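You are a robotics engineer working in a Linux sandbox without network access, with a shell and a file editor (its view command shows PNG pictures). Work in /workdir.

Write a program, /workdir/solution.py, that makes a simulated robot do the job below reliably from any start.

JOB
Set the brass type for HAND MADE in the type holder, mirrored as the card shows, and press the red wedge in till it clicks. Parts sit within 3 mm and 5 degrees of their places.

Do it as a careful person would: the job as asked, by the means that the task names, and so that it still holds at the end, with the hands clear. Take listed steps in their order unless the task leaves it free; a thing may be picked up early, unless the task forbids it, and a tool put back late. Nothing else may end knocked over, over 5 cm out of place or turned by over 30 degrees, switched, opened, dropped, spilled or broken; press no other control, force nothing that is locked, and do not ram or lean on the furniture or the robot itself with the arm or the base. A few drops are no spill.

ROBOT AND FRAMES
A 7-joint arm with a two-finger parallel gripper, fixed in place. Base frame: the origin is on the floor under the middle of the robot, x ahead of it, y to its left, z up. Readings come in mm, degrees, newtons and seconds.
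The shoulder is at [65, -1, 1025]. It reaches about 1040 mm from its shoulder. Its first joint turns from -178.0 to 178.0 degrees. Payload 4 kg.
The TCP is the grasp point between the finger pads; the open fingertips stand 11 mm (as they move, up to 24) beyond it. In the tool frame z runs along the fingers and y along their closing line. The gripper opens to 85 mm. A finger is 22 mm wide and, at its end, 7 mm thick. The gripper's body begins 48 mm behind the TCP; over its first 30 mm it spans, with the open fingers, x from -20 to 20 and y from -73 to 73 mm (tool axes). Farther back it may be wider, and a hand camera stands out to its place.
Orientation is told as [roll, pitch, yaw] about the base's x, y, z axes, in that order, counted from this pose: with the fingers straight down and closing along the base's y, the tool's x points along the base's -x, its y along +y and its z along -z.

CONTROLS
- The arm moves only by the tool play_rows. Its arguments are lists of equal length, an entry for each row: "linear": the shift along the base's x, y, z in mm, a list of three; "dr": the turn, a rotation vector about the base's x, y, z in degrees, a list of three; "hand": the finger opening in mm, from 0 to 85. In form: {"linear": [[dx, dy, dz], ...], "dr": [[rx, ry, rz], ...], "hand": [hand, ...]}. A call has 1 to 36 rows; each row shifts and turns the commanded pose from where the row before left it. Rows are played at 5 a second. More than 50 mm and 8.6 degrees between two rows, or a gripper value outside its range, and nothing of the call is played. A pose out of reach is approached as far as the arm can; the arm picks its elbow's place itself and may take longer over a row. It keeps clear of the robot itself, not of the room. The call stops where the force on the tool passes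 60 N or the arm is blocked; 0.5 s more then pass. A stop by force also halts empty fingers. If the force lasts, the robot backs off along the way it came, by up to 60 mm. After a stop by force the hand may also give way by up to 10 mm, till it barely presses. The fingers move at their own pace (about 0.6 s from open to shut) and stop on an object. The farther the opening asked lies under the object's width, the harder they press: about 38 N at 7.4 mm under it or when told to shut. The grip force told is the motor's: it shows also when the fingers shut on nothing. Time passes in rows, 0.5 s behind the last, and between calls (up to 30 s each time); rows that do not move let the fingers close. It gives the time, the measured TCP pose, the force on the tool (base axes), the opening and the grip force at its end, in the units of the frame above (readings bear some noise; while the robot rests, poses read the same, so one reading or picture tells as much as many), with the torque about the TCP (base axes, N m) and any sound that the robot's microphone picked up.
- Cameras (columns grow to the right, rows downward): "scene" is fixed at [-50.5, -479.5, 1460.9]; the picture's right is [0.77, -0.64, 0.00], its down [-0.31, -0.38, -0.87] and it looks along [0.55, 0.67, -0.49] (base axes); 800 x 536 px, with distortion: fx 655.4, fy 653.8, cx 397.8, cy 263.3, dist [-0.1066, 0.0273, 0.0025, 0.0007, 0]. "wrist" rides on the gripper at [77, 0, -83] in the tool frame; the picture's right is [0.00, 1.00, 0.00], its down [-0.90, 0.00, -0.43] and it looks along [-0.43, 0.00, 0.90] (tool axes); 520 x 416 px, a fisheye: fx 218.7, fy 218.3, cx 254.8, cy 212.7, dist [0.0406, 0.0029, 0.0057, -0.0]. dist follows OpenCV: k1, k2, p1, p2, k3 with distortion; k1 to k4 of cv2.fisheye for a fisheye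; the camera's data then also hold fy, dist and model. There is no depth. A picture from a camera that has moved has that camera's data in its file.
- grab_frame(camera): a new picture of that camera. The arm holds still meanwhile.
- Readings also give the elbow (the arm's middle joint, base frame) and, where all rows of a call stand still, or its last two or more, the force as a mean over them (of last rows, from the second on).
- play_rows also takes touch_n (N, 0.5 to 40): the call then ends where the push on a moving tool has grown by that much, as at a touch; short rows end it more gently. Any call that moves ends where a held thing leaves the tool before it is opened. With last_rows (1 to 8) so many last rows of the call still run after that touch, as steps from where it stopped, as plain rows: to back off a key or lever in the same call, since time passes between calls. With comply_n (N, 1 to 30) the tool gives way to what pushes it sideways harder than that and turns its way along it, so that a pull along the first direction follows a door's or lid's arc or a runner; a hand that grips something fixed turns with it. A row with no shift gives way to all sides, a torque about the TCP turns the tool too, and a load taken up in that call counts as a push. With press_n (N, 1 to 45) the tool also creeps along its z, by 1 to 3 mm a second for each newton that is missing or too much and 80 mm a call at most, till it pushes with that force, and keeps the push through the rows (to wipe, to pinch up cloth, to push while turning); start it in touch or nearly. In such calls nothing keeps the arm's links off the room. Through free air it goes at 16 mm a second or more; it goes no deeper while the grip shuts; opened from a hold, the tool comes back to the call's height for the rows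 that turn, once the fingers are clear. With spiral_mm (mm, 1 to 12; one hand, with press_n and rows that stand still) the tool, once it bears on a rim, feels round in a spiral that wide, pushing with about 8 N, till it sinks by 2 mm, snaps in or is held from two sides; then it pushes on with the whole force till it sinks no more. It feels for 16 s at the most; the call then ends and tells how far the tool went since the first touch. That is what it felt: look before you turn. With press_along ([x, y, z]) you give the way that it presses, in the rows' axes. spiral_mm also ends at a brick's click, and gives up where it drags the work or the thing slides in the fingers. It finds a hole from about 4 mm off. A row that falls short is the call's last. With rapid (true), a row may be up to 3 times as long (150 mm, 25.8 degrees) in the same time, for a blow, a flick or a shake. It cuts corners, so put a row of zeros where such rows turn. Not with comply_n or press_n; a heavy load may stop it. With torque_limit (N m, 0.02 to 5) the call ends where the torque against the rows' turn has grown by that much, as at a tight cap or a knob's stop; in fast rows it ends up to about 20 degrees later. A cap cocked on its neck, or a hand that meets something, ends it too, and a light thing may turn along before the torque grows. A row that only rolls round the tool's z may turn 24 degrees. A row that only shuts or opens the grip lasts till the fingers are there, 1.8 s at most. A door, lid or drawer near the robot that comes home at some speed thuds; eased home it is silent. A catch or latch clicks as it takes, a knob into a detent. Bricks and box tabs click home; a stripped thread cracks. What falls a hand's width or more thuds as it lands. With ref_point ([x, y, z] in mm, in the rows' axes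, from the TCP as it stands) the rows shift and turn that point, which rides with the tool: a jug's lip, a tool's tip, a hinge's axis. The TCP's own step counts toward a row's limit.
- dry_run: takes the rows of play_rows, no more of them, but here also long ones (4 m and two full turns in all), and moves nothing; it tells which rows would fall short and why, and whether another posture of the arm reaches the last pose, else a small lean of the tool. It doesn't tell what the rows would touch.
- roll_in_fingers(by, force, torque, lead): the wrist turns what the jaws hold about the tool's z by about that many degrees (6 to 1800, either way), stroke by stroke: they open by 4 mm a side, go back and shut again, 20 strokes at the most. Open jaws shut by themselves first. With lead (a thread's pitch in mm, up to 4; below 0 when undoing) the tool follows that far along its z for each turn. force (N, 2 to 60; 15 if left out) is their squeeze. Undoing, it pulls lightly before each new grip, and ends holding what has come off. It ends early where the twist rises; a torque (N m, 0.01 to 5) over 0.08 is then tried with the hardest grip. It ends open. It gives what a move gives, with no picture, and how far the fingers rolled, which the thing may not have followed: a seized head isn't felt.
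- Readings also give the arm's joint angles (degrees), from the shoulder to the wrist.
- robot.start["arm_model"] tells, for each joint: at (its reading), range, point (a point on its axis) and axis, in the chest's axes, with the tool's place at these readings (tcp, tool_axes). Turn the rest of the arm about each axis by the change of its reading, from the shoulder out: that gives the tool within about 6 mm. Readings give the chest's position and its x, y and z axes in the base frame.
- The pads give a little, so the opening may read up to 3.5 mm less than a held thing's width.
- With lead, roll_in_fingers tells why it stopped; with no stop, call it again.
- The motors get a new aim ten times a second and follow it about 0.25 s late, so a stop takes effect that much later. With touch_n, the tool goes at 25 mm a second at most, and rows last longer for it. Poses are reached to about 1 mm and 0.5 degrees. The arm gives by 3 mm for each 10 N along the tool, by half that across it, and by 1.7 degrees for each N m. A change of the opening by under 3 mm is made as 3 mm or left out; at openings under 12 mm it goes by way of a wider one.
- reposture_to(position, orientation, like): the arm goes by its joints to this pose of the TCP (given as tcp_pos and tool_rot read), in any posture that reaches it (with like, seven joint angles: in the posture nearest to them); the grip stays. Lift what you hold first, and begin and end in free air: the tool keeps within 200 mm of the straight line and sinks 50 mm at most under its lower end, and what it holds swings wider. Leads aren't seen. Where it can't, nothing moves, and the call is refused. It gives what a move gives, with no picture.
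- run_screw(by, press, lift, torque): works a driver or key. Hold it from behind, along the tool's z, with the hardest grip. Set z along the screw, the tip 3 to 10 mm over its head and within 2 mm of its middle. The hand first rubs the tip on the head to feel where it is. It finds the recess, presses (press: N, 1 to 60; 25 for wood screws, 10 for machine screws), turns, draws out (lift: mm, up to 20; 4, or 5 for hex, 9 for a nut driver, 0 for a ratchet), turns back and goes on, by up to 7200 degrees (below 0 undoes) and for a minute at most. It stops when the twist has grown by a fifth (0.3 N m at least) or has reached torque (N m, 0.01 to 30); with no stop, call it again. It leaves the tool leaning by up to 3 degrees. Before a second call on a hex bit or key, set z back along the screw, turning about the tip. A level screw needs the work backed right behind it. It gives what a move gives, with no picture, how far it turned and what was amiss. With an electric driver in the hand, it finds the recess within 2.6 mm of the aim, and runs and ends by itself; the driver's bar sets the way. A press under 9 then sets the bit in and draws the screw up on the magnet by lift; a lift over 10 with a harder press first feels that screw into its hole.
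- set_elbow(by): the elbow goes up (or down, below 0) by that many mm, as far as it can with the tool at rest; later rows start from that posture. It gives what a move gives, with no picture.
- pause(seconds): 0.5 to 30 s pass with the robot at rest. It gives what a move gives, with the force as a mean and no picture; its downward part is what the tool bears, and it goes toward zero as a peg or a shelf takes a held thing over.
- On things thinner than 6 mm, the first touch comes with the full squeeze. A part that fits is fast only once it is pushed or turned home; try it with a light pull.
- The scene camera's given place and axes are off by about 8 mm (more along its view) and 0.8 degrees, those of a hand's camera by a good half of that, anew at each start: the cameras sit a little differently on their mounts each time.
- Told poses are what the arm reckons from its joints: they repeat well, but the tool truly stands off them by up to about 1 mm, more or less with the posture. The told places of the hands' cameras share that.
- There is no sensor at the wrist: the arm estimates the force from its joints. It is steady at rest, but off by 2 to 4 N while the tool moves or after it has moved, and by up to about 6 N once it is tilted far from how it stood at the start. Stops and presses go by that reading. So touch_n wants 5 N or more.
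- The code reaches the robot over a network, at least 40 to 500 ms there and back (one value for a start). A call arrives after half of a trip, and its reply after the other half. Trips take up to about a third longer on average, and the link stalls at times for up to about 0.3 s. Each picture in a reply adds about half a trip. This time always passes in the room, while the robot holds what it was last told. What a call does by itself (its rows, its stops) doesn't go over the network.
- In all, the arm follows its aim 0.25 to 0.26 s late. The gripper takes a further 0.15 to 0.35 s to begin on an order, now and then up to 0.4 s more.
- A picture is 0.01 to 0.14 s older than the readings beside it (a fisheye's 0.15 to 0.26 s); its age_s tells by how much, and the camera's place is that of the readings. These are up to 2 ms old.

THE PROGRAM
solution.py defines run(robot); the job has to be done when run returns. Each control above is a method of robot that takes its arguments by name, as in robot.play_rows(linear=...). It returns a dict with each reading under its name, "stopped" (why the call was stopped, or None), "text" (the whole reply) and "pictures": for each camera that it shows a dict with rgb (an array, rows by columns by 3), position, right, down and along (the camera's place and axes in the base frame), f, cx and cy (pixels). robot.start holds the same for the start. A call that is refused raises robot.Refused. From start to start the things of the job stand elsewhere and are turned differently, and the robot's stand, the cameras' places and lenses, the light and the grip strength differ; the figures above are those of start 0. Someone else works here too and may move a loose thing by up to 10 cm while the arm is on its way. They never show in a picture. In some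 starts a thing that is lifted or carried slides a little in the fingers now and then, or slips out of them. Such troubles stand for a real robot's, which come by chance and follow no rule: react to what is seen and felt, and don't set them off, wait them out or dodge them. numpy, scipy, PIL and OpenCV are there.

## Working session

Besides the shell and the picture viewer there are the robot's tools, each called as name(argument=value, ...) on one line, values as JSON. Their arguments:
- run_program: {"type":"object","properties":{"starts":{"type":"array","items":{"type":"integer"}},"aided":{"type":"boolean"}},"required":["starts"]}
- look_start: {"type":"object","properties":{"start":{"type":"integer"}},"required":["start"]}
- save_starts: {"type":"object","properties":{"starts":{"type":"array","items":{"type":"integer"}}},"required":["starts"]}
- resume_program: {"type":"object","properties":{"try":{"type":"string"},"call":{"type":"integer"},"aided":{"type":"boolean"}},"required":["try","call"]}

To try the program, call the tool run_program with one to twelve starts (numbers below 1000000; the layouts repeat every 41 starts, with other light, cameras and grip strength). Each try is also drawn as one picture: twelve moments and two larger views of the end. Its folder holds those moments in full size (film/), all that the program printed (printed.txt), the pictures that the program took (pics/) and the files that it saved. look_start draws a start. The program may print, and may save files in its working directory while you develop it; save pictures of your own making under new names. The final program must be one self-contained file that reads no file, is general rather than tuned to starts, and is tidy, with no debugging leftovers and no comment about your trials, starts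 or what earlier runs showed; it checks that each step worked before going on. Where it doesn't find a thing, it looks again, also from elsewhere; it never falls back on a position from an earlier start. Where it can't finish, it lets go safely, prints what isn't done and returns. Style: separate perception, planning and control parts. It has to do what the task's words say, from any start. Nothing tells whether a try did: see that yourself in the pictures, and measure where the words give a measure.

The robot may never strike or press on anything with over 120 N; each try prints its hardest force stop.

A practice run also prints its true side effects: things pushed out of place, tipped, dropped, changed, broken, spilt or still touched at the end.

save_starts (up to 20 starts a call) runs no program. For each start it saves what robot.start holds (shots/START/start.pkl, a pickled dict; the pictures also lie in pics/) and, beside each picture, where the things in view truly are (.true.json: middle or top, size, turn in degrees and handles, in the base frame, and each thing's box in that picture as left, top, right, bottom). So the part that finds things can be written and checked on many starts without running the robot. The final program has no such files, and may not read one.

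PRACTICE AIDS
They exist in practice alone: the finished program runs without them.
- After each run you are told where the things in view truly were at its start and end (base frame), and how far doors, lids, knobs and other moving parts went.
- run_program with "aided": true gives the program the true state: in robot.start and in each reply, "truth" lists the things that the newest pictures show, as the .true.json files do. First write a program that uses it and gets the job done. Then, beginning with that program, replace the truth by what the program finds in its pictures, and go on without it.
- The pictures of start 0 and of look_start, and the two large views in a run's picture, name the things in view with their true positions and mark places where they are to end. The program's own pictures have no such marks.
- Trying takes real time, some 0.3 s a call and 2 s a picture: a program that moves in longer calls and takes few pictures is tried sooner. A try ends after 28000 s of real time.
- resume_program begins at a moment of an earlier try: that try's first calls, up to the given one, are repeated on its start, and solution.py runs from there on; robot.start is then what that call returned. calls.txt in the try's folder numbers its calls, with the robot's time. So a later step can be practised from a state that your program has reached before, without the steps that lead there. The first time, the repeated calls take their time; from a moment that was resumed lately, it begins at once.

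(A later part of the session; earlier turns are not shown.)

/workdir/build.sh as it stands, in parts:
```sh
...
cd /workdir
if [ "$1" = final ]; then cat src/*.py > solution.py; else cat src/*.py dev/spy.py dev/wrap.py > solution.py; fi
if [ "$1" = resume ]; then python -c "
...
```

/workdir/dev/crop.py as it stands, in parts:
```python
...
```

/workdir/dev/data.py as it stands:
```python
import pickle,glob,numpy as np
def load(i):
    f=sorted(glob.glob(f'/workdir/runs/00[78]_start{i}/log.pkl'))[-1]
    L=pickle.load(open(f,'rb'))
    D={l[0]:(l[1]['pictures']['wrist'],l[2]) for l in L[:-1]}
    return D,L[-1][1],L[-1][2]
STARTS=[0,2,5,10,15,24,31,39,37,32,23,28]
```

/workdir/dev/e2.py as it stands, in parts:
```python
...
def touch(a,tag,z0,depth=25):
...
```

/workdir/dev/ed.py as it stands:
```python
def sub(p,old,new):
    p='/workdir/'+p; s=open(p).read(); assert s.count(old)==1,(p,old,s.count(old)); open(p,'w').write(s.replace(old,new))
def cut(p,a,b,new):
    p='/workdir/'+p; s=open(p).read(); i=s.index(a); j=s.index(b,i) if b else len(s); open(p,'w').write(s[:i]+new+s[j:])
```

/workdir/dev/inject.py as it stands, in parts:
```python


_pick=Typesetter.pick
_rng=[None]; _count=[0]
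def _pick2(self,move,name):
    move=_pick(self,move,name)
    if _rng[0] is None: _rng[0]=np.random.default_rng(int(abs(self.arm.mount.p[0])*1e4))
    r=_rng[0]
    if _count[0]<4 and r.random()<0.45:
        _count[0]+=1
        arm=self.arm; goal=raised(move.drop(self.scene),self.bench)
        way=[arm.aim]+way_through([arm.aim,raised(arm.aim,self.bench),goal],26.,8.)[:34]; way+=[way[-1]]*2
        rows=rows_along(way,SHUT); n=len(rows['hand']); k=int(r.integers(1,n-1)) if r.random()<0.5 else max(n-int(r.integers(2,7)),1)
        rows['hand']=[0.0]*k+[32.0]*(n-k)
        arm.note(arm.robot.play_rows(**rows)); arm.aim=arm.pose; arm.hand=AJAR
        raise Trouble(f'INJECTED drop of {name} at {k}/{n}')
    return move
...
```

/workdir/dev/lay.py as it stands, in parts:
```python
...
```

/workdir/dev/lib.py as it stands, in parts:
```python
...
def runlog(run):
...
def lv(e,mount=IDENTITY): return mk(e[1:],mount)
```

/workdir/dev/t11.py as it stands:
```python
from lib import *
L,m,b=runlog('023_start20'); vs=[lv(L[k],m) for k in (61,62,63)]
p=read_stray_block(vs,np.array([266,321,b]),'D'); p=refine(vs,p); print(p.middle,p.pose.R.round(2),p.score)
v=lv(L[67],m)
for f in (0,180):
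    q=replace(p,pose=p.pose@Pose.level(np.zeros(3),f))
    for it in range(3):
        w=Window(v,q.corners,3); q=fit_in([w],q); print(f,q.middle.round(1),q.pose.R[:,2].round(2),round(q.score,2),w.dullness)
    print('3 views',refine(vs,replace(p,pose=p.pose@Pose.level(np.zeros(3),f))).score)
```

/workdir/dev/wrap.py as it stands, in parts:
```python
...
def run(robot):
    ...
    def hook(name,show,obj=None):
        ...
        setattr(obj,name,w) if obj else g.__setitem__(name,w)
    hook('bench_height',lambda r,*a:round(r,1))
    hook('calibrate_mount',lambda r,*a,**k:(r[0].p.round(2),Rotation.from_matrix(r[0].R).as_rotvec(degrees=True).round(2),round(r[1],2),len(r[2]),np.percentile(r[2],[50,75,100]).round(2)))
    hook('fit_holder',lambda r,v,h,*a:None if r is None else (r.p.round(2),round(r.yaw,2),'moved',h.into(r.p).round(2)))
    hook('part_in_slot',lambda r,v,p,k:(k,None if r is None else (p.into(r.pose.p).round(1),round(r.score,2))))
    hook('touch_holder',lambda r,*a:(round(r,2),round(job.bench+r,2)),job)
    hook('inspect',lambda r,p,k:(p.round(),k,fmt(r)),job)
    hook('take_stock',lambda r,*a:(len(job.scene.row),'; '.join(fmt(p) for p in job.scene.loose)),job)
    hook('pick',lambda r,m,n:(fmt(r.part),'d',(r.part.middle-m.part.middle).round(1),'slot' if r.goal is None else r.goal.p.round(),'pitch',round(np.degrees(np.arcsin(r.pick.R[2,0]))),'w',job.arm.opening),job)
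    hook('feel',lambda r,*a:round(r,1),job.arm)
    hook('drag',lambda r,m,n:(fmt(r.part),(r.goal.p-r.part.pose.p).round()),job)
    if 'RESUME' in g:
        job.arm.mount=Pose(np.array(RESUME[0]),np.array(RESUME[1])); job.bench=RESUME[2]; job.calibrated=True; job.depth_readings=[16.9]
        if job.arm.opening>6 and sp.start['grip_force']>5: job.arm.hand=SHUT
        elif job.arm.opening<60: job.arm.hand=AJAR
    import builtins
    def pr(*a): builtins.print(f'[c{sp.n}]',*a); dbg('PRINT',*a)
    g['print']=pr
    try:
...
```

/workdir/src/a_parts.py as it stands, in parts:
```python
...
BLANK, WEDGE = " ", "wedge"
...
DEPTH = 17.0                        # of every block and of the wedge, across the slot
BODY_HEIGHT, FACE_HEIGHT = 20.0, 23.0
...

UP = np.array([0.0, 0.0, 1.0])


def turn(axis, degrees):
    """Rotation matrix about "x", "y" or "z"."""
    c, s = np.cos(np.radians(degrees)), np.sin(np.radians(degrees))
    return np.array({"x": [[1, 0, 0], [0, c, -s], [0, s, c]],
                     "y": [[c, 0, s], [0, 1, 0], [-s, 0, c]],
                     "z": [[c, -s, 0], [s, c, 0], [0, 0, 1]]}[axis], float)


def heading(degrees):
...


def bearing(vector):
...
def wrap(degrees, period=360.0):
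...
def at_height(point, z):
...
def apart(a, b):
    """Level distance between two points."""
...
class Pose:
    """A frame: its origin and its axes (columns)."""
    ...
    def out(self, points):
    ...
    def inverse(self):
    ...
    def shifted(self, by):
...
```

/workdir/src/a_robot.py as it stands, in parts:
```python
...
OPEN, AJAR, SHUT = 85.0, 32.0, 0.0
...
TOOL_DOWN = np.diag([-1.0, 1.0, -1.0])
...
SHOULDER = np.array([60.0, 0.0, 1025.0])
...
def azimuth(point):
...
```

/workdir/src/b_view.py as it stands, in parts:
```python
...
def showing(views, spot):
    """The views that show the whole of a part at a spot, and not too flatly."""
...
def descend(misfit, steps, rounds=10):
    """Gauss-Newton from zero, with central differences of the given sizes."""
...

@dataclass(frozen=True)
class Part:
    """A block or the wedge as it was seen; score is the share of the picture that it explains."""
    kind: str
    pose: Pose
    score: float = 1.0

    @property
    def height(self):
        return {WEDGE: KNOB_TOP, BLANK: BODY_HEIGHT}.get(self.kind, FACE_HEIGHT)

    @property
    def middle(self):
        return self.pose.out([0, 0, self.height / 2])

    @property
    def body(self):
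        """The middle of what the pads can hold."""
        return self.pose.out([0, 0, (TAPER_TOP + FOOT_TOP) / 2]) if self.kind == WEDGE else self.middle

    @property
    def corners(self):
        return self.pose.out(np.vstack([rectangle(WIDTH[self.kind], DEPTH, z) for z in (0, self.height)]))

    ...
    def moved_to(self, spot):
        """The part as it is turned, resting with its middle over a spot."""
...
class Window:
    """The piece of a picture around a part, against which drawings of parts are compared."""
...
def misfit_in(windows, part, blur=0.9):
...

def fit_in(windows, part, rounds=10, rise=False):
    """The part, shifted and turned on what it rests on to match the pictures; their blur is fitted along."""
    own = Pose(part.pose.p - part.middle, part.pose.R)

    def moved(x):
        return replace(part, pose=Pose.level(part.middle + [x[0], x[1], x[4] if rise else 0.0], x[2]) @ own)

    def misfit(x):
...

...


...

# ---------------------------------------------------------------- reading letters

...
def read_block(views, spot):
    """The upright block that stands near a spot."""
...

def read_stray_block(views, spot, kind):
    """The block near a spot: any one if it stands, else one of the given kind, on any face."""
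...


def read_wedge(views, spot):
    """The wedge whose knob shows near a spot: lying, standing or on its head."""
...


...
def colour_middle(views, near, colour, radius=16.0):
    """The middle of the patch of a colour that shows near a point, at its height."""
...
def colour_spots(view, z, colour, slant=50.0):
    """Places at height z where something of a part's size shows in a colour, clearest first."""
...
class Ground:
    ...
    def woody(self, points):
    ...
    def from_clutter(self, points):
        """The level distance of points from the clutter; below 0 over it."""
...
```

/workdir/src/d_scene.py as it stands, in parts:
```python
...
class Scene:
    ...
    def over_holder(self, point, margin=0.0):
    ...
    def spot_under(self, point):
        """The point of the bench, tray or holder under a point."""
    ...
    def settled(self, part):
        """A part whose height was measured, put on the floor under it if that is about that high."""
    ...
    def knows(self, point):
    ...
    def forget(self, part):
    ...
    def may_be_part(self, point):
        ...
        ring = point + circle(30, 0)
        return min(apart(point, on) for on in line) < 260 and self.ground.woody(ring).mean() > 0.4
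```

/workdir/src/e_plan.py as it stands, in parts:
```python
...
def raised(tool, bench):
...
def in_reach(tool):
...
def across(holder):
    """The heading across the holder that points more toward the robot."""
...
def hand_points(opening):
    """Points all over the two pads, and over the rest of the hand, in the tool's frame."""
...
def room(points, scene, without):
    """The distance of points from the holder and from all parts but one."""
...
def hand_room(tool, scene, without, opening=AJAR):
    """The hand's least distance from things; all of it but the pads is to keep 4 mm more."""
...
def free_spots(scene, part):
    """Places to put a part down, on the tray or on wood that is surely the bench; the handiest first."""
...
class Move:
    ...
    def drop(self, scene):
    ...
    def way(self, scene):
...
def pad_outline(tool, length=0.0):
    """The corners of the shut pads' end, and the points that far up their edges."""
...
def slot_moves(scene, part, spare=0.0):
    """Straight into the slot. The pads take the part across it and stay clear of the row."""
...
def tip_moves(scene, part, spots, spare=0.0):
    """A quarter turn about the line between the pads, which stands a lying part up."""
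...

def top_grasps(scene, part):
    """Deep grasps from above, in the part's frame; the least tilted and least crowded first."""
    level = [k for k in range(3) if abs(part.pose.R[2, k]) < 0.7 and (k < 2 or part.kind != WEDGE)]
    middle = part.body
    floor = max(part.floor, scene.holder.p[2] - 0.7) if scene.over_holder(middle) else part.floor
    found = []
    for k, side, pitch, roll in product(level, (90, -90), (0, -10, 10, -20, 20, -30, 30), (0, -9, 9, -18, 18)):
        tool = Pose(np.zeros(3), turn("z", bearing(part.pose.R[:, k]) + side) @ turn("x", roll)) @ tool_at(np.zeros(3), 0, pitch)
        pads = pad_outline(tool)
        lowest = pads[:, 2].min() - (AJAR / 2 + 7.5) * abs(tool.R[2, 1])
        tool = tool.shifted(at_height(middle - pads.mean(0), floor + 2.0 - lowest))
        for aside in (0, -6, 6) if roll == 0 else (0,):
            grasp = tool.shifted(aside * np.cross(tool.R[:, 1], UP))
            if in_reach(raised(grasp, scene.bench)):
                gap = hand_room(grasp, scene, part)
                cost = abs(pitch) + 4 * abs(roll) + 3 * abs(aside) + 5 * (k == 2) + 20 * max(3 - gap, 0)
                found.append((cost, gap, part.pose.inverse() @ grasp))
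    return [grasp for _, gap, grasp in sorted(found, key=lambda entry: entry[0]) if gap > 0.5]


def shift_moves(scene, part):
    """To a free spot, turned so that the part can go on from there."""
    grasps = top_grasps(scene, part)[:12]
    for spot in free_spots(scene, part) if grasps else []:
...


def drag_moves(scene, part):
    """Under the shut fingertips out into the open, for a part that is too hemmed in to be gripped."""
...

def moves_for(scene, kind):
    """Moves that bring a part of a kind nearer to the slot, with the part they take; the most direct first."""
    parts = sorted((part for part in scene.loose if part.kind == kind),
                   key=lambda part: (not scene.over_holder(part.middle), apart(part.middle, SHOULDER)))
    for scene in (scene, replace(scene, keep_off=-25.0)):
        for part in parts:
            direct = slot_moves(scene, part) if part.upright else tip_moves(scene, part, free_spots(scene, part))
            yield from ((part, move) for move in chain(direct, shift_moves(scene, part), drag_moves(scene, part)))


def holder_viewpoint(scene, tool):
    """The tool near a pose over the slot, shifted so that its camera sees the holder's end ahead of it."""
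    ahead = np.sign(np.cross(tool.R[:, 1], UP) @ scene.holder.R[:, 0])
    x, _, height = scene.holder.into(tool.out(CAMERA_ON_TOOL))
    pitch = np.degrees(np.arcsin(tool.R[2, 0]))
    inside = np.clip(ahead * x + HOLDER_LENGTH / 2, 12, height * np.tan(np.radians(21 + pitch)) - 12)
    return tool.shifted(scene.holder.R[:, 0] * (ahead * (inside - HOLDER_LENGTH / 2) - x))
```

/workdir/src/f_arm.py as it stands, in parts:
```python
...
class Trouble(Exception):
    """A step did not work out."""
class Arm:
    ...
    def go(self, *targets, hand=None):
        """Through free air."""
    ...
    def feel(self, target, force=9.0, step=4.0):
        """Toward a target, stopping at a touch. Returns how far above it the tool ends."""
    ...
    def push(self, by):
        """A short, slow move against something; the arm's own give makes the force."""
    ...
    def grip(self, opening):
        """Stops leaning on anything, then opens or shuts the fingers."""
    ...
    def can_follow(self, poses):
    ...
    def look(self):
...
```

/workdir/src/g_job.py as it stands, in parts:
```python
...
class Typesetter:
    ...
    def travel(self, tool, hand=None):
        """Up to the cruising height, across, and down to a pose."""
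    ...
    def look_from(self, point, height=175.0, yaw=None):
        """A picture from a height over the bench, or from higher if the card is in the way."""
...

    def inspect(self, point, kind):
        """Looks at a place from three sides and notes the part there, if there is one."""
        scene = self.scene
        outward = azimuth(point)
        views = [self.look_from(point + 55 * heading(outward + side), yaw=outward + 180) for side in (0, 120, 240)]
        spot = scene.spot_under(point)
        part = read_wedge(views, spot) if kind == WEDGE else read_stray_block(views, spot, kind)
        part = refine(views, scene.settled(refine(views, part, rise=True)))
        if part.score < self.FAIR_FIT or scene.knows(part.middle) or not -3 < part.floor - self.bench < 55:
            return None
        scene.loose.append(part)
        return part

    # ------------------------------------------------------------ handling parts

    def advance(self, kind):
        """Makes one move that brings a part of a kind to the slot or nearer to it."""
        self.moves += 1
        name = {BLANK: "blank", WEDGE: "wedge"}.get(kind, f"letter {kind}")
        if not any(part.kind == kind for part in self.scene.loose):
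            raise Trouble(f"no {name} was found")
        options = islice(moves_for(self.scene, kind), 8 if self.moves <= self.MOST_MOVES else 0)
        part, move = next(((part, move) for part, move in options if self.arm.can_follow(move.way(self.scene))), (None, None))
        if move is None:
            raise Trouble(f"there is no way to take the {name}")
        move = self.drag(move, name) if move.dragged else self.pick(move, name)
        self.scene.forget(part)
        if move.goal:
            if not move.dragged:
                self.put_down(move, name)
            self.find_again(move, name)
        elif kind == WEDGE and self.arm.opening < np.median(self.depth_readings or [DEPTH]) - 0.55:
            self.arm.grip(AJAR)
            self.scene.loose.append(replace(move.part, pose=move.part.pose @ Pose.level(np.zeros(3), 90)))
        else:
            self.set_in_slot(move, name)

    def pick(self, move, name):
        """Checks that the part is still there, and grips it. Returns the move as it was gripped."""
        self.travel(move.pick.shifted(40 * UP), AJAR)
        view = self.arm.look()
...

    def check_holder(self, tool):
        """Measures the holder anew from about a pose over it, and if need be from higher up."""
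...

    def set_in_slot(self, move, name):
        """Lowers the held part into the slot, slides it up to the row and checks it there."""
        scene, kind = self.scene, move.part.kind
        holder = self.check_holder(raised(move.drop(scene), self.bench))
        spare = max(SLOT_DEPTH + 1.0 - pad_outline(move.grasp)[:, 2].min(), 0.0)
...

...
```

View /workdir/pics/m18.png

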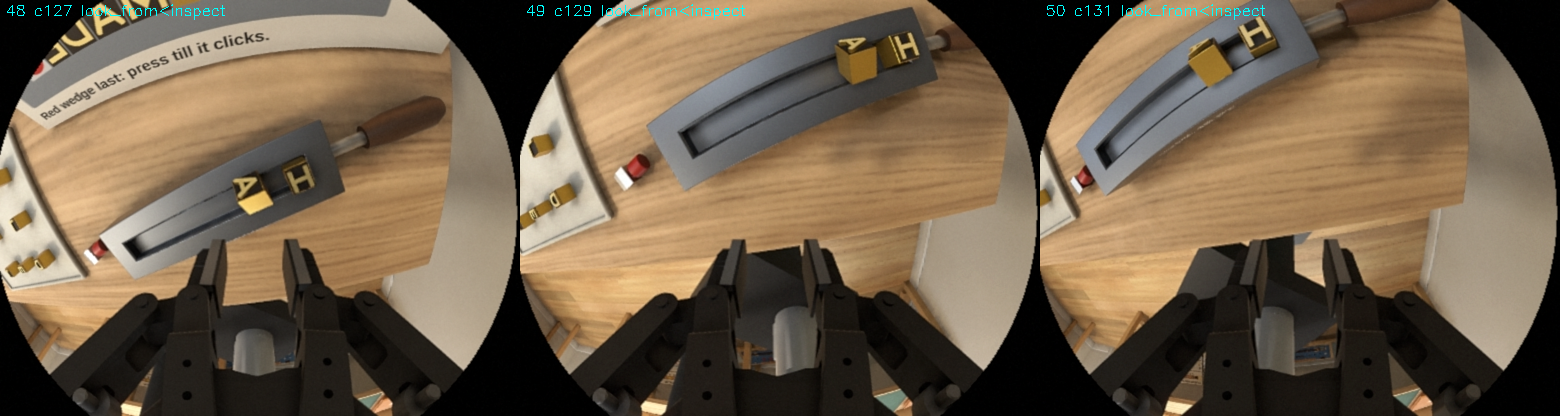

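```bash
cd /workdir && cp -r src src_bak1 && cat > /tmp/e1.py <<'EOF'
from ed import *
cut('src/b_view.py','def fit_in(','# ---------------------------------------------------------------- reading letters','''def fit_in(windows, part, rounds=10, freedom=SLIDE):
    """The part, moved to match the pictures; their blur is fitted along."""
    own = Pose(part.pose.p - part.middle, part.pose.R)

    def moved(x):
        _, dx, dy, yaw, dz, roll, pitch = np.pad(x, (0, TUMBLE - freedom))
        turned = Rotation.from_rotvec([roll, pitch, yaw], degrees=True).as_matrix()
        return replace(part, pose=Pose(part.middle + [dx, dy, dz], turned) @ own)

    def misfit(x):
        return misfit_in(windows, moved(x), 0.9 * np.exp(np.clip(x[0], -1, 0.8)))

    x, left = descend(misfit, [0.15, 0.3, 0.3, 2.0, 0.6, 2.5, 2.5][:freedom], rounds)
    return replace(moved(x), score=1 - left)


def refine(views, part, freedom=SLIDE):
    """A part's pose, fitted from a guess that is within about 2 mm."""
    for _ in range(3):
        before, part = part, fit_in([Window(view, part.corners, 3) for view in views], part, freedom=freedom)
        if np.linalg.norm(before.middle - part.middle) < 0.7:
            break
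    return part


def best_of(views, guesses, keep=3, freedom=SLIDE):
    """The guess that explains most of the pictures around them all, fitted."""
    windows = [Window(view, np.vstack([guess.corners for guess in guesses]), 2) for view in views]
    guesses = sorted(guesses, key=lambda guess: np.sum(misfit_in(windows, guess) ** 2))
    fits = [fit_in(windows, guess, 4, freedom) for guess in guesses[:keep]]
    return refine(views, max(fits, key=lambda part: part.score), freedom)


''')
sub('src/b_view.py','''@dataclass(frozen=True)
class Part:''','''SLIDE, RISE, TUMBLE = 4, 5, 7       # how many numbers a fit may change: blur, x, y, yaw; height; tilt


@dataclass(frozen=True)
class Part:''')
cut('src/b_view.py','def read_stray_block(','def read_wedge(','''def turned_about_middle(part, kind, rotation):
    """A block of a kind in a part's place, turned from the part's pose in its own axes."""
    block = Part(kind, Pose(part.middle, part.pose.R @ rotation))
    return replace(block, pose=block.pose.shifted(part.middle - block.middle))


def look_alikes(part, kinds):
    """Blocks of some kinds that fill about the same box as a part."""
    return [turned_about_middle(part, kind, rotation) for kind in kinds for rotation in QUARTER_TURNS]


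def read_stray_block(views, spot, kinds):
    """The block near a spot: any one if it stands, else one of the given kinds, on any face."""
    spot = at_height(colour_middle(views, spot + 8 * UP, brass), spot[2])
    faces = [turn("y", 90), turn("y", -90), turn("x", 90), turn("x", -90), turn("x", 180)]
    rough = best_of(views, [Part(kinds[0], Pose(spot, turn("z", yaw) @ face)).moved_to(spot)
                            for face in faces for yaw in range(0, 360, 20)], 10)
    alike = [part.moved_to(at_height(rough.middle, spot[2])) for part in look_alikes(rough, kinds)]
    return best_of(views, [read_block(views, spot), best_of(views, alike, 10)])


def read_askew_block(views, near, kinds):
    """The block that leans on something at any angle, near where a flat fit has put it."""
    tilts = [turn("z", yaw) @ turn("y", tilt) @ turn("z", spin) for yaw in range(0, 360, 30) for tilt in (20, 45)
             for spin in (0, 30, 60)]
    box = Part(BLANK, Pose(near.middle + 3 * UP - BODY_HEIGHT / 2 * UP, np.eye(3)))
    rough = best_of(views, [turned_about_middle(box, kinds[0], tilt) for tilt in tilts], 6, TUMBLE)
    for _ in range(2):
        rough = best_of(views, look_alikes(rough, kinds), 6, TUMBLE)
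    return rough


''')
sub('src/a_parts.py','''UP = np.array([0.0, 0.0, 1.0])
''','''UP = np.array([0.0, 0.0, 1.0])
QUARTER_TURNS = Rotation.create_group("O").as_matrix().round()
''')
EOF
PYTHONPATH=dev python /tmp/e1.py && cat > dev/t12.py <<'EOF'
from lib import *
import time
def fmt(p): return f"{p.kind!r} {p.middle.round(1)} z{p.pose.R[:,2].round(2)} x{p.pose.R[:,0].round(2)} fl{p.floor:.1f} s{p.score:.2f}"
for run,ks,pt,kinds in [('023_start18',(48,49,50),(425,255,911),'ATLK'),('023_start18',(69,70,71),(425,255,911),'ATLK'),('023_start20',(61,62,63),(266,321,885),'DTLK'),('023_start21',(37,38,39),None,'NTLK'),('023_start18',(124,125,126),(268,392,885),'ATLK')]:
    L,m,b=runlog(run); vs=[lv(L[k],m) for k in ks]
    if pt is None:
        pt=np.mean([v.camera.p for v in vs],0); pt[2]=890
    pt=np.array(pt,float); t=time.time()
    p=read_stray_block(vs,pt,kinds); p=refine(vs,p,RISE); t1=time.time()
    print(run,ks,'flat ',fmt(p),round(t1-t,1))
    q=read_askew_block(vs,p,kinds); print('      askew',fmt(q),round(time.time()-t1,1))
EOF
python dev/t12.py
```

```text
023_start18 (48, 49, 50) flat  'L' [425.5 254.8 923. ] z[-0. -0.  1.] x[0.54 0.84 0.  ] fl911.5 s0.74 2.9
      askew 'A' [427.2 258.3 925.1] z[0.37 0.68 0.64] x[-0.32 -0.55  0.77] fl911.6 s0.91 3.3
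023_start18 (69, 70, 71) flat  'K' [424.  252.1 919.4] z[-0. -0.  1.] x[0.44 0.9  0.  ] fl907.9 s0.81 3.1
      askew 'A' [427.1 257.6 925. ] z[0.41 0.75 0.52] x[-0.26 -0.46  0.85] fl912.1 s0.92 3.9
023_start20 (61, 62, 63) flat  'D' [270.1 316.6 893.5] z[ 0.96 -0.28  0.  ] x[-0.28 -0.96  0.  ] fl885.0 s0.82 2.1
      askew 'D' [270.9 316.1 893.3] z[ 0.95 -0.31  0.1 ] x[0.31 0.95 0.  ] fl883.7 s0.83 3.7
023_start21 (37, 38, 39) flat  'L' [224.  535.6 895.9] z[ 0.91 -0.41  0.  ] x[-0.  0.  1.] fl889.4 s0.92 2.0
      askew 'K' [224.  535.6 895. ] z[ 0.92 -0.4  -0.01] x[0.01 0.   1.  ] fl887.3 s0.91 2.7
023_start18 (124, 125, 126) flat  'K' [267.  389.9 892.5] z[ 0.4  -0.92  0.  ] x[ 0. -0. -1.] fl885.0 s0.88 2.0
      askew 'A' [267.2 389.8 891.9] z[ 0.4  -0.91  0.02] x[-0.02  0.01  1.  ] fl883.5 s0.89 2.7
```

```bash
cd /workdir && python dev/t11.py; python dev/crop.py 023_start20:61,62,63,67:270,316,893
```

```text
[269.9827919  316.50680234 894.36059762] [[-0.27  0.    0.96]
 [-0.96 -0.   -0.27]
 [ 0.   -1.    0.  ]] 0.8150668350203959
0 [270.  316.4 894.4] [ 0.95 -0.31  0.  ] 0.44 0.0
0 [270.1 316.4 894.4] [ 0.95 -0.31  0.  ] 0.43 0.0
0 [270.1 316.4 894.4] [ 0.95 -0.3   0.  ] 0.43 0.0
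3 views 0.8150668350203959
180 [270.  316.4 894.4] [ 0.95 -0.32  0.  ] 0.44 0.0
180 [270.1 316.4 894.4] [ 0.95 -0.31  0.  ] 0.42 1.4901161193847656e-08
180 [270.  316.4 894.4] [ 0.95 -0.31  0.  ] 0.42 0.0
3 views 0.8123669636395845
```

View /workdir/pics/m.png

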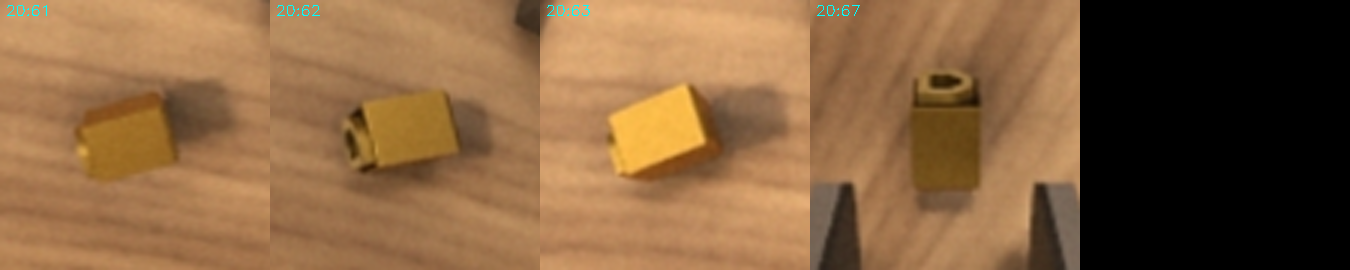

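```bash
cd /workdir && cat > /tmp/e1.py <<'EOF'
from ed import *
cut('src/b_view.py','def turned_about_middle(','def read_wedge(','''def block_around(kind, centre, R):
    """A block whose body (without the letter) has its middle at a point."""
    return Part(kind, Pose(centre - R[:, 2] * BODY_HEIGHT / 2, R))


def look_alikes(block):
    """The block on its other faces, with its body in about the same place."""
    centre = block.pose.out([0, 0, BODY_HEIGHT / 2])
    return [block_around(block.kind, centre, block.pose.R @ quarter) for quarter in QUARTER_TURNS]


def read_stray_block(views, spot, kind):
    """The block near a spot: any one if it stands, else one of the given kind, on any face."""
    spot = at_height(colour_middle(views, spot + 8 * UP, brass), spot[2])
    faces = [turn("y", 90), turn("y", -90), turn("x", 90), turn("x", -90), turn("x", 180)]
    rough = best_of(views, [Part(kind, Pose(spot, turn("z", yaw) @ face)).moved_to(spot)
                            for face in faces for yaw in range(0, 360, 20)], 10)
    alike = [block.moved_to(at_height(block.middle, spot[2])) for block in look_alikes(rough)]
    return best_of(views, [read_block(views, spot), best_of(views, alike, 12)])


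def read_askew_block(views, near, kind):
    """The block that leans on something at any angle, near a point."""
    tilts = product(range(0, 360, 30), (20, 45), (0, 30, 60))
    block = best_of(views, [block_around(kind, near + 2 * UP, turn("z", yaw) @ turn("y", tilt) @ turn("z", spin))
                            for yaw, tilt, spin in tilts], 6, TUMBLE)
    return best_of(views, look_alikes(block), 10, TUMBLE)


''')
EOF
PYTHONPATH=dev python /tmp/e1.py && sed -i "s/'\([ADN]\)TLK'/'\1'/g; s/read_askew_block(vs,p,/read_askew_block(vs,p.middle,/" dev/t12.py && python dev/t12.py
```

```text
023_start18 (48, 49, 50) flat  'A' [424.7 253.7 922.6] z[-0. -0.  1.] x[0.44 0.9  0.  ] fl911.1 s0.71 2.7
      askew 'A' [427.2 258.2 925.1] z[0.37 0.68 0.64] x[-0.32 -0.55  0.77] fl911.5 s0.91 3.1
023_start18 (69, 70, 71) flat  'A' [424.7 252.9 922.1] z[-0. -0.  1.] x[0.43 0.9  0.  ] fl910.6 s0.76 2.6
      askew 'A' [427.1 257.6 925. ] z[0.41 0.75 0.52] x[-0.26 -0.45  0.85] fl912.1 s0.92 2.9
023_start20 (61, 62, 63) flat  'D' [270.1 316.6 893.6] z[ 0.96 -0.28  0.  ] x[-0.28 -0.96  0.  ] fl885.1 s0.82 2.1
      askew 'D' [270.6 316.4 893.6] z[ 0.95 -0.3   0.07] x[-0.3  -0.96 -0.01] fl884.2 s0.82 3.1
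023_start21 (37, 38, 39) flat  'N' [224.1 535.6 895. ] z[ 0.91 -0.4   0.  ] x[ 0. -0. -1.] fl887.5 s0.91 2.2
      askew 'N' [224.1 535.5 895. ] z[ 0.92 -0.4  -0.01] x[0.01 0.01 1.  ] fl887.4 s0.91 2.7
023_start18 (124, 125, 126) flat  'A' [267.1 389.8 891.9] z[ 0.4  -0.91  0.  ] x[-0.  0.  1.] fl883.9 s0.89 2.0
      askew 'A' [267.4 389.5 892. ] z[ 0.4  -0.92  0.04] x[-0.03  0.03  1.  ] fl883.4 s0.89 2.4
```

```bash
cd /workdir && cat > dev/t13.py <<'EOF'
from lib import *
def fmt(p): return f"{p.kind!r} {p.middle.round(1)} z{p.pose.R[:,2].round(2)} x{p.pose.R[:,0].round(2)} fl{p.floor:.1f} s{p.score:.2f}"
L,m,b=runlog('023_start20'); vs=[lv(L[k],m) for k in (61,62,63)]
p=read_stray_block(vs,np.array([266,321,b]),'D')
for q in look_alikes(p):
    if abs(q.pose.R[2,2])<0.5:
        q=refine(vs,q.moved_to(at_height(q.middle,b))); print(fmt(q), [round(refine([v],q).score,2) for v in vs+[lv(L[67],m)]])
for v in vs+[lv(L[67],m)]: print(v.camera.p.round(), v.camera.R[:,0].round(2))
EOF
python dev/t13.py
```

```text
'D' [267.1 317.4 894.4] z[-0.96  0.28 -0.  ] x[-0.28 -0.96  0.  ] fl885.9 s0.82 [0.82, 0.76, 0.94, 0.73]
'D' [267.2 317.3 894.4] z[-0.96  0.29 -0.  ] x[0.29 0.96 0.  ] fl885.9 s0.80 [0.82, 0.72, 0.93, 0.63]
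'D' [270.  316.5 894.4] z[ 0.96 -0.28  0.  ] x[0.28 0.96 0.  ] fl885.9 s0.81 [0.83, 0.72, 0.93, 0.44]
'D' [270.  316.5 894.4] z[ 0.96 -0.28  0.  ] x[-0.28 -0.96  0.  ] fl885.9 s0.82 [0.83, 0.73, 0.93, 0.44]
'D' [271.5 318.8 893.4] z[0.24 0.97 0.  ] x[-0.  0.  1.] fl885.9 s0.68 [0.71, 0.64, 0.78, 0.59]
'D' [267.8 316.8 893.4] z[-0.29 -0.96  0.  ] x[ 0. -0. -1.] fl885.9 s0.66 [0.64, 0.6, 0.77, 0.6]
'D' [267.3 317.  893.4] z[-0.3  -0.96  0.  ] x[-0.  0.  1.] fl885.9 s0.67 [0.65, 0.61, 0.77, 0.6]
'D' [271.2 318.9 893.4] z[0.25 0.97 0.  ] x[ 0. -0. -1.] fl885.9 s0.68 [0.71, 0.64, 0.8, 0.56]
'D' [267.3 316.9 894.4] z[-0.31 -0.95  0.  ] x[-0.95  0.31 -0.  ] fl885.9 s0.66 [0.66, 0.59, 0.74, 0.6]
'D' [270.5 316.4 893.4] z[ 0.94 -0.33  0.  ] x[ 0. -0. -1.] fl885.9 s0.80 [0.82, 0.71, 0.89, 0.65]
'D' [270.5 316.5 893.4] z[ 0.95 -0.31  0.  ] x[-0.  0.  1.] fl885.9 s0.79 [0.82, 0.71, 0.89, 0.6]
'D' [268.  319.8 894.4] z[0.26 0.97 0.  ] x[ 0.97 -0.26  0.  ] fl885.9 s0.65 [0.66, 0.62, 0.71, 0.64]
'D' [267.3 317.  894.4] z[-0.29 -0.96  0.  ] x[ 0.96 -0.29  0.  ] fl885.9 s0.65 [0.65, 0.59, 0.74, 0.57]
'D' [268.1 319.9 894.4] z[0.26 0.97 0.  ] x[-0.97  0.26 -0.  ] fl885.9 s0.65 [0.58, 0.62, 0.72, 0.57]
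'D' [267.7 317.3 893.4] z[-0.97  0.26 -0.  ] x[ 0. -0. -1.] fl885.9 s0.79 [0.8, 0.73, 0.91, 0.6]
'D' [267.7 317.3 893.4] z[-0.97  0.26 -0.  ] x[-0.  0.  1.] fl885.9 s0.79 [0.8, 0.71, 0.91, 0.59]
[ 294.  358. 1055.] [ 0.84 -0.55 -0.  ]
[ 210.  315. 1055.] [ 0.84 -0.55 -0.  ]
[ 289.  263. 1055.] [ 0.84 -0.55 -0.  ]
[ 205.  337. 1029.] [ 0.28  0.96 -0.  ]
```

```bash
cd /workdir && cat > /tmp/e1.py <<'EOF'
from ed import *
import re
# ---- Part
sub('src/b_view.py','''    @property
    def upright(self):
        return self.pose.R[2, 2] > 0.9
''','''    @property
    def upright(self):
        return self.pose.R[2, 2] > 0.98

    @property
    def flat(self):
        """Whether it rests on one of its faces."""
        return np.abs(self.pose.R[2]).max() > 0.98
''')
sub('src/b_view.py','''    @property
    def height(self):
        return {WEDGE''','''    @property
    def name(self):
        return name_of(self.kind)

    @property
    def height(self):
        return {WEDGE''')
sub('src/a_parts.py','''def turn(axis, degrees):''','''def name_of(kind):
    return {BLANK: "blank", WEDGE: "wedge"}.get(kind, f"letter {kind}")


def turn(axis, degrees):''')
# ---- scene
sub('src/d_scene.py','''        return min(apart(point, on) for on in line) < 260 and self.ground.woody(ring).mean() > 0.4
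''','''        return min(apart(point, on) for on in line) < 260 and self.ground.woody(ring).mean() > 0.4


def read_loose_part(views, scene, point, kind):
    """The part that rests near a point in any way; kind is what it is taken for unless its letter shows."""
    spot = scene.spot_under(point)
    part = read_wedge(views, spot) if kind == WEDGE else read_stray_block(views, spot, kind)
    part = refine(views, scene.settled(refine(views, part, RISE)))
    if part.score > 0.85:
        return part
    askew = refine(views, part, TUMBLE) if kind == WEDGE else read_askew_block(views, part.middle, kind)
    return askew if askew.score > part.score + 0.07 and not askew.flat else part
''')
# ---- plan
cut('src/e_plan.py','def top_grasps(','def shift_moves(','''def top_grasps(scene, part):
    """Deep grasps from above, in the part's frame; the least tilted and least crowded first."""
    level = [k for k in range(3) if abs(part.pose.R[2, k]) < 0.7 and (k < 2 or part.kind != WEDGE)]
    floor = max(part.floor, scene.holder.p[2] - 0.7) if scene.over_holder(part.body) else part.floor
    found = []
    for k, side, pitch, roll in product(level, (90, -90), (0, -10, 10, -20, 20, -30, 30), (0, -9, 9, -18, 18)):
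        axis = part.pose.R[:, k]
        tool = Pose(np.zeros(3), turn("z", bearing(axis) + side) @ turn("x", roll) @ turn("y", pitch) @ TOOL_DOWN)
        pads = pad_outline(tool)
        lowest = pads[:, 2].min() - (AJAR / 2 + 7.5) * abs(tool.R[2, 1])
        tool = tool.shifted(at_height(part.body - pads.mean(0), floor + 2.0 - lowest))
        shut_pads = hand_points(round(np.ptp(part.corners @ axis)))[0]
        for aside in (0, -7, 7) if roll == 0 else (0,):
            grasp = tool.shifted(aside * np.cross(tool.R[:, 1], UP))
            if in_reach(raised(grasp, scene.bench)):
                gap = min(hand_room(grasp, scene, part), room(grasp.out(shut_pads), scene, part).min())
                lean = abs(pitch) + 4 * abs(roll) + 150 * abs(axis[2])
                cost = lean + 3 * abs(aside) + 5 * (k == 2) + 20 * max(3 - gap, 0)
                found.append((cost, gap, part.pose.inverse() @ grasp))
    return [grasp for _, gap, grasp in sorted(found, key=lambda entry: entry[0]) if gap > 0.5]


''')
cut('src/e_plan.py','def moves_for(','def holder_viewpoint(','''def moves_for(scene, kind):
    """Moves that clear the holder of other parts, then such as bring a part of a kind nearer to the slot.

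    Each comes with the part that it takes; the most direct come first.
    """
    strays = [part for part in scene.loose if part.kind != kind and scene.over_holder(part.middle)]
    parts = sorted((part for part in scene.loose if part.kind == kind),
                   key=lambda part: (not scene.over_holder(part.middle), apart(part.middle, SHOULDER)))
    for scene, part in product((scene, replace(scene, keep_off=-25.0)), strays + parts):
        moves = chain(shift_moves(scene, part), drag_moves(scene, part))
        if part.kind == kind and part.upright:
            moves = chain(slot_moves(scene, part), moves)
        elif part.kind == kind and part.flat:
            moves = chain(tip_moves(scene, part, free_spots(scene, part)), moves)
        yield from ((part, move) for move in moves)


''')
# ---- job
cut('src/g_job.py','    def inspect(','    def check_holder(','''    def inspect(self, point, kind):
        """Looks at a place from three sides, at a fallen block also from its ends; notes the part there."""
        scene, outward = self.scene, azimuth(point)
        views = [self.look_from(point + 55 * heading(outward + side), yaw=outward + 180) for side in (0, 120, 240)]
        part = read_loose_part(views, scene, point, kind)
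        if part.score > self.FAIR_FIT and part.kind != WEDGE and not part.upright:
            axis = Pose.level(part.middle, bearing(part.pose.R[:, 2]))
            ends = [self.look_from(axis.out([x, 0, 0]), yaw=across(axis)) for x in (-90, 90)]
            part = read_loose_part(views + showing(ends, part.middle), scene, part.middle, kind)
        least = self.GOOD_FIT if scene.ground.from_clutter(part.middle) < 10 else self.FAIR_FIT
        if part.score < least or scene.knows(part.middle) or not -3 < part.floor - self.bench < 55:
            return None
        scene.loose.append(part)
        return part

    # ------------------------------------------------------------ handling parts

    def advance(self, kind):
        """Makes one move that brings a part of a kind to the slot or nearer to it."""
        part, move = self.choose_move(kind)
        move = self.drag(move) if move.dragged else self.pick(move)
        self.scene.forget(part)
        if move.dragged:
            self.find_again(move)
        elif move.goal:
            self.put_down(move)
            self.find_again(move)
        elif kind == WEDGE and self.arm.opening < np.median(self.depth_readings or [DEPTH]) - 0.55:
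            self.arm.grip(AJAR)     # the pads are on its narrow way, which belongs along the slot
            self.scene.loose.append(replace(move.part, pose=move.part.pose @ Pose.level(np.zeros(3), 90)))
        else:
            self.set_in_slot(move)

    def choose_move(self, kind):
        """The best planned move that the arm can follow, and the part that it takes."""
        self.moves += 1
        if self.locked:
            raise Trouble("the locked row doesn't read as it should")
        if self.moves > self.MOST_MOVES:
            raise Trouble("too many moves have come to nothing")
        for part, move in islice(moves_for(self.scene, kind), 8):
            if self.arm.can_follow(move.way(self.scene)):
                return part, move
        if any(part.kind == kind for part in self.scene.loose):
            raise Trouble(f"there is no way to take the {name_of(kind)}")
        raise Trouble(f"no {name_of(kind)} was found")

    def pick(self, move):
        """Checks that the part is still there, and grips it. Returns the move as it was gripped."""
        self.travel(move.pick.shifted(40 * UP), AJAR)
        view = self.arm.look()
        part = refine([view], move.part)
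        if part.kind == WEDGE and part.upright:
            part = replace(part, pose=Pose(part.pose.p, move.part.pose.R))
        if part.score < self.FAIR_FIT or apart(part.middle, move.part.middle) > 4.0:
            raise Trouble(f"the {part.name} isn't where it was")
        if any(15 < apart(spot, part.middle) < 40 and not self.scene.knows(spot)
               for spot in colour_spots(view, part.floor + 10, brass)):
            raise Trouble(f"something has come to lie beside the {part.name}")
        move = replace(move, part=part)
        self.arm.go(move.pick.shifted(28 * UP))
        short = self.arm.feel(move.pick)
        if short > 6.0:
            self.blocked.append(move.pick)
            raise Trouble(f"the fingers met something on their way to the {part.name}")
        self.arm.grip(SHUT)
        self.taken_from = self.arm.aim
        width = np.ptp(part.corners @ move.pick.R[:, 1])
        if not self.arm.holding or (move.goal is None and abs(self.arm.opening - width) > 1.6):
            raise Trouble(f"the {part.name} wasn't gripped as planned")
        if move.goal is None and part.kind != WEDGE:
            self.depth_readings.append(self.arm.opening)
        return replace(move, grasp=part.pose.inverse() @ move.pick.shifted(short * UP))

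    def put_down(self, move):
        """Sets the held part down by touch."""
        tool = move.drop(self.scene)
        self.travel(tool.shifted(20 * UP))
        short = self.arm.feel(tool.shifted(-9 * UP), 7.0, 2.0)
        if not 2.0 < short < 22.0 or not self.arm.holding:
            raise Trouble(f"the {move.part.name} couldn't be put down")
        self.arm.grip(AJAR)

    def drag(self, move):
        """Bears on a part with the shut fingertips and draws it along."""
        self.travel(move.pick.shifted(20 * UP), SHUT)
        touched = 2.0 < self.arm.feel(move.pick.shifted(-8 * UP), 7.0, 2.0) < 14.0
        if touched:
            self.arm.push(move.goal.p - move.part.pose.p - 1.0 * UP)
        self.arm.go(raised(self.arm.aim, self.bench))
        if not touched:
            self.blocked.append(move.pick)
            raise Trouble(f"the {move.part.name} wasn't felt under the fingers")
        return move

    def find_again(self, move):
        """Looks how a part rests after a move."""
        expected = replace(move.part, pose=move.goal)
        self.scene.used_spots.append((expected.kind, expected.middle))
        part = self.inspect(expected.middle, expected.kind)
        if part is None:
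            raise Trouble(f"the {expected.name} isn't where it was put")
        if part.kind == WEDGE and part.upright and expected.upright:
            self.scene.loose[-1] = replace(part, pose=Pose(part.pose.p, move.goal.R))

''')
sub('src/g_job.py','''    def set_in_slot(self, move, name):''','''    def set_in_slot(self, move):''')
sub('src/g_job.py','''        scene, kind = self.scene, move.part.kind
        holder = self.check''','''        scene, kind, name = self.scene, move.part.kind, move.part.name
        holder = self.check''')
sub('dev/wrap.py',"hook('pick',lambda r,m,n:","hook('pick',lambda r,m:")
sub('dev/wrap.py',"hook('drag',lambda r,m,n:","hook('drag',lambda r,m:")
sub('dev/inject.py',"def _pick2(self,move,name):\n    move=_pick(self,move,name)","def _pick2(self,move):\n    move=_pick(self,move); name=move.part.name")
EOF
PYTHONPATH=dev python /tmp/e1.py && ./build.sh && python dev/plan.py plain 2>&1 | tail -8; awk 'length>120{print FILENAME": "FNR": "length}' src/*.py
```

```text
34 [1, 1, 1, 1, 1, 1, 1, 1, 1, 3]
35 [1, 1, 1, 1, 1, 1, 1, 1, 1, 3]
36 [1, 1, 1, 1, 1, 1, 1, 1, 1, 3]
37 [1, 1, 1, 1, 1, 1, 1, 1, 1, 3]
38 [1, 1, 1, 1, 1, 1, 1, 1, 1, 2]
39 [1, 1, 1, 1, 1, 1, 1, 1, 1, 3]
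40 [1, 1, 1, 1, 1, 1, 1, 1, 1, 2]
times [0.   0.01 0.23]
src/b_view.py: 432: 121
src/b_view.py: 433: 125
src/b_view.py: 607: 126
src/b_view.py: 649: 124
src/e_plan.py: 66: 123
src/e_plan.py: 150: 121
src/f_arm.py: 84: 127
src/g_job.py: 66: 124
src/g_job.py: 362: 128
```

```bash
cd /workdir && awk 'length>120{print FILENAME": "FNR": "$0}' src/*.py; python dev/plan.py plain 2>&1 | grep -v -E "^[0-9]+ \[1, 1, 1, 1, 1, 1, 1, 1, 1, [123]\]" | head -20; grep -n "read_askew_block\|def choose_move\|def read_loose_part" src/*.py
```

```text
src/b_view.py: 432:     redness = view.sample(red(view), knob + circle(4, 0)).min() - np.median(view.sample(red(view), knob + circle(18, 0)))
src/b_view.py: 433:     return Part(WEDGE, Pose(at_height(knob, place.p[2]), place.R)) if redness > 0.25 and apart(knob, place.p) < 3.5 else None
src/b_view.py: 607:     images = [np.dstack([np.clip(detail(brass(view)) - 0.08, 0, 0.3), np.tanh(detail(view.warmth) / 0.15)]) for view in views]
src/b_view.py: 649:     places = np.array([np.median([views[v].hit(uv, face_z)[:2] for v, uv in zip(which[letter == k], pixel[letter == k])], 0)
src/e_plan.py: 66:     return WRIST_NEAREST < np.linalg.norm(tool.out(WRIST_ON_TOOL) - SHOULDER) < WRIST_REACH and abs(wrist_turn(tool)) < 155
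src/e_plan.py: 150:     borne = [scene.tray.out(rectangle(TRAY_LENGTH, TRAY_WIDTH, 0)), scene.tray.out(rectangle(TRAY_LENGTH + 170, 110, 0)),
src/f_arm.py: 84:                 self.note(self.robot.reposture_to(position=self.pose.p.tolist(), orientation=orientation.tolist(), like=plain))
src/g_job.py: 66:         self.travel(next((tool for tool in tools if not self.scene or clutter_room(tool, self.scene) > 0), tools[-1]), AJAR)
src/g_job.py: 362:         tool = min((tool_at(top, self.scene.holder.yaw + yaw) for yaw in (0, 180)), key=lambda tool: abs(wrist_turn(tool) - 60))
2 [1, 1, 1, 1, 1, 1, 1, 2, 1, 3]
5 [1, 1, 1, 1, 1, 1, 1, 2, 1, 3]
8 [1, 1, 1, 1, 1, 2, 1, 1, 1, 3]
14 [1, 1, 1, 1, 1, 2, 1, 1, 1, 2]
22 [1, 1, 2, 1, 1, 2, 1, 2, 1, 2]
30 [1, 1, 1, 1, 1, 1, 1, 2, 1, 3]
31 [1, 1, 1, 1, 1, 1, 1, 2, 1, 3]
32 [1, 1, 2, 1, 1, 1, 1, 2, 1, 3]
times [0.   0.01 0.22]
src/b_view.py:390:def read_askew_block(views, near, kind):
src/d_scene.py:73:def read_loose_part(views, scene, point, kind):
src/d_scene.py:80:    askew = refine(views, part, TUMBLE) if kind == WEDGE else read_askew_block(views, part.middle, kind)
src/g_job.py:245:    def choose_move(self, kind):
```

```bash
cd /workdir && cat dev/plan.py | head -70; nproc
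```

```text
from lib import *
from lay import layout
import time
LOCAL=[]
T0=layout(0); tr=T0['type tray']; P0=Pose.level(at_height(tr['centre'],890),tr['yaw'])
for n,t in T0.items():
    if 'block' in n: LOCAL.append((tname(t),P0.inverse()@Pose.level(at_height(t['centre'],890),t['yaw'])))
assert len(LOCAL)==12
class FakeGround:
    def __init__(s,card): s.card=card
    def woody(s,p): return s.from_clutter(p)>5
    def from_clutter(s,p):
        q=s.card.into(p); a=np.abs(q[...,0])-180; b=-52-q[...,1]
        return np.minimum(np.where((a>0)&(b>0),np.hypot(a,b),np.maximum(a,b)),45-q[...,1])
def scene_of(i):
    T=layout(i); h=T['type holder']; H=Pose.level(at_height(np.array(h['centre'])-53.5*heading(h['yaw']),921),h['yaw'])
    t=[t for n,t in T.items() if n.startswith('letter h')][0]
    tray=Pose.level(at_height(t['centre'],890),t['yaw'])@[p for k,p in LOCAL if k=='H'][0].inverse()
    c=T.get('setting card'); yaw=-45 if azimuth(tray.p)>55 else -90
    card=Pose.level(c['centre'],c['yaw']) if c else Pose.level(H.p+135*heading(yaw+90)+30*heading(yaw),yaw)
    while FakeGround(card).from_clutter(tray.out(rectangle(250,200,0))).min()<0: card=card.shifted(5*heading(yaw+90))
    loose=[Part(k,tray@p) for k,p in LOCAL]
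    w=T.get('locking wedge'); sc=Scene(885.,FakeGround(card),tray,H,[],loose,[])
    if w: sc.loose.append(Part(WEDGE,Pose(np.zeros(3),turn('z',w['yaw'])@turn('y',90))).moved_to(at_height(w['centre'],885)))
    return sc
def solve(sc,kind,rng,verbose=False):
    for n in range(1,8):
        t=time.time(); r=next(moves_for(sc,kind),None); TIMES.append(time.time()-t)
        if r is None: return None
        part,move=r; sc.forget(part)
        if verbose: print('  ',kind,part.middle.round(),'DRAG' if move.dragged else '->',None if move.goal is None else move.goal.p.round(),'pitch',round(np.degrees(np.arcsin(move.pick.R[2,0]))),'wt',round(wrist_turn(move.pick)),round(wrist_turn(move.drop(sc))))
        if move.goal is None: sc.row.append(Part(kind,snug_place(sc,kind))); return n
        q=replace(move.part,pose=move.goal); sc.used_spots.append((kind,q.middle)); own=Pose(q.pose.p-q.middle,q.pose.R)
        sc.loose.append(replace(q,pose=Pose.level(q.middle+[*rng.normal(0,1,2),0],rng.normal(0,1.5))@own))
    return 99
TIMES=[]
def fall(sc,kind,rng):
    part=next(moves_for(sc,kind))[0]; sc.forget(part)
    faces=[turn("y", 90), turn("y", -90), turn("x", 90), turn("x", -90), turn("x", 180),np.eye(3)]
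    for _ in range(999):
        p=part.middle+(snug_place(sc,kind).p-part.middle)*rng.random()+rng.normal(0,20,3)
        q=Part(kind,Pose(p,turn('z',rng.uniform(0,360))@faces[rng.integers(6)])).moved_to(sc.spot_under(p))
        if sc.over_holder(p):
            q=q.moved_to(at_height(p,921 if not any(apart(p,o.middle)<17 for o in sc.row) else 934)); break
        if room(q.corners,sc,None).min()>1 and room(q.middle[None],sc,None).min()>10 and abs(sc.over_tray(p))>12: break
    sc.loose=[o for o in sc.loose if o.kind!=kind or rng.random()<0]+[q]; return q
if __name__=='__main__':
    rng=np.random.default_rng(1)
    if sys.argv[1]=='plain':
        for i in map(int,sys.argv[2:] or range(41)):
            sc=scene_of(i); print(i,[solve(sc,k,rng,len(sys.argv)>2) for k in list(TEXT)+[WEDGE]],flush=True)
    else:
        for seed in range(int(sys.argv[2]),int(sys.argv[3])):
            rng=np.random.default_rng(seed); sc=scene_of(seed%41); n=rng.integers(10); K=list(TEXT)+[WEDGE]
            for k in K[:n]:
                p=min((p for p in sc.loose if p.kind==k),key=lambda p:apart(p.middle,SHOULDER)); sc.forget(p); sc.row.append(Part(k,snug_place(sc,k)))
            try: q=fall(sc,K[n],rng)
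            except (StopIteration,TypeError): print(seed,'nofirst'); continue
            gap=room(q.corners,sc,q).min(); r=solve(sc,K[n],rng,len(sys.argv)>4)
            print(f'{seed}:{r}' if r and r<6 else f'\n{seed} FAIL {r} stage {n} {q.middle.round()} z{q.pose.R[:,2].round(1)} gap {gap:.0f}\n',end=' ',flush=True)
    print('times',np.percentile(TIMES,[50,90,100]).round(2))
2
```

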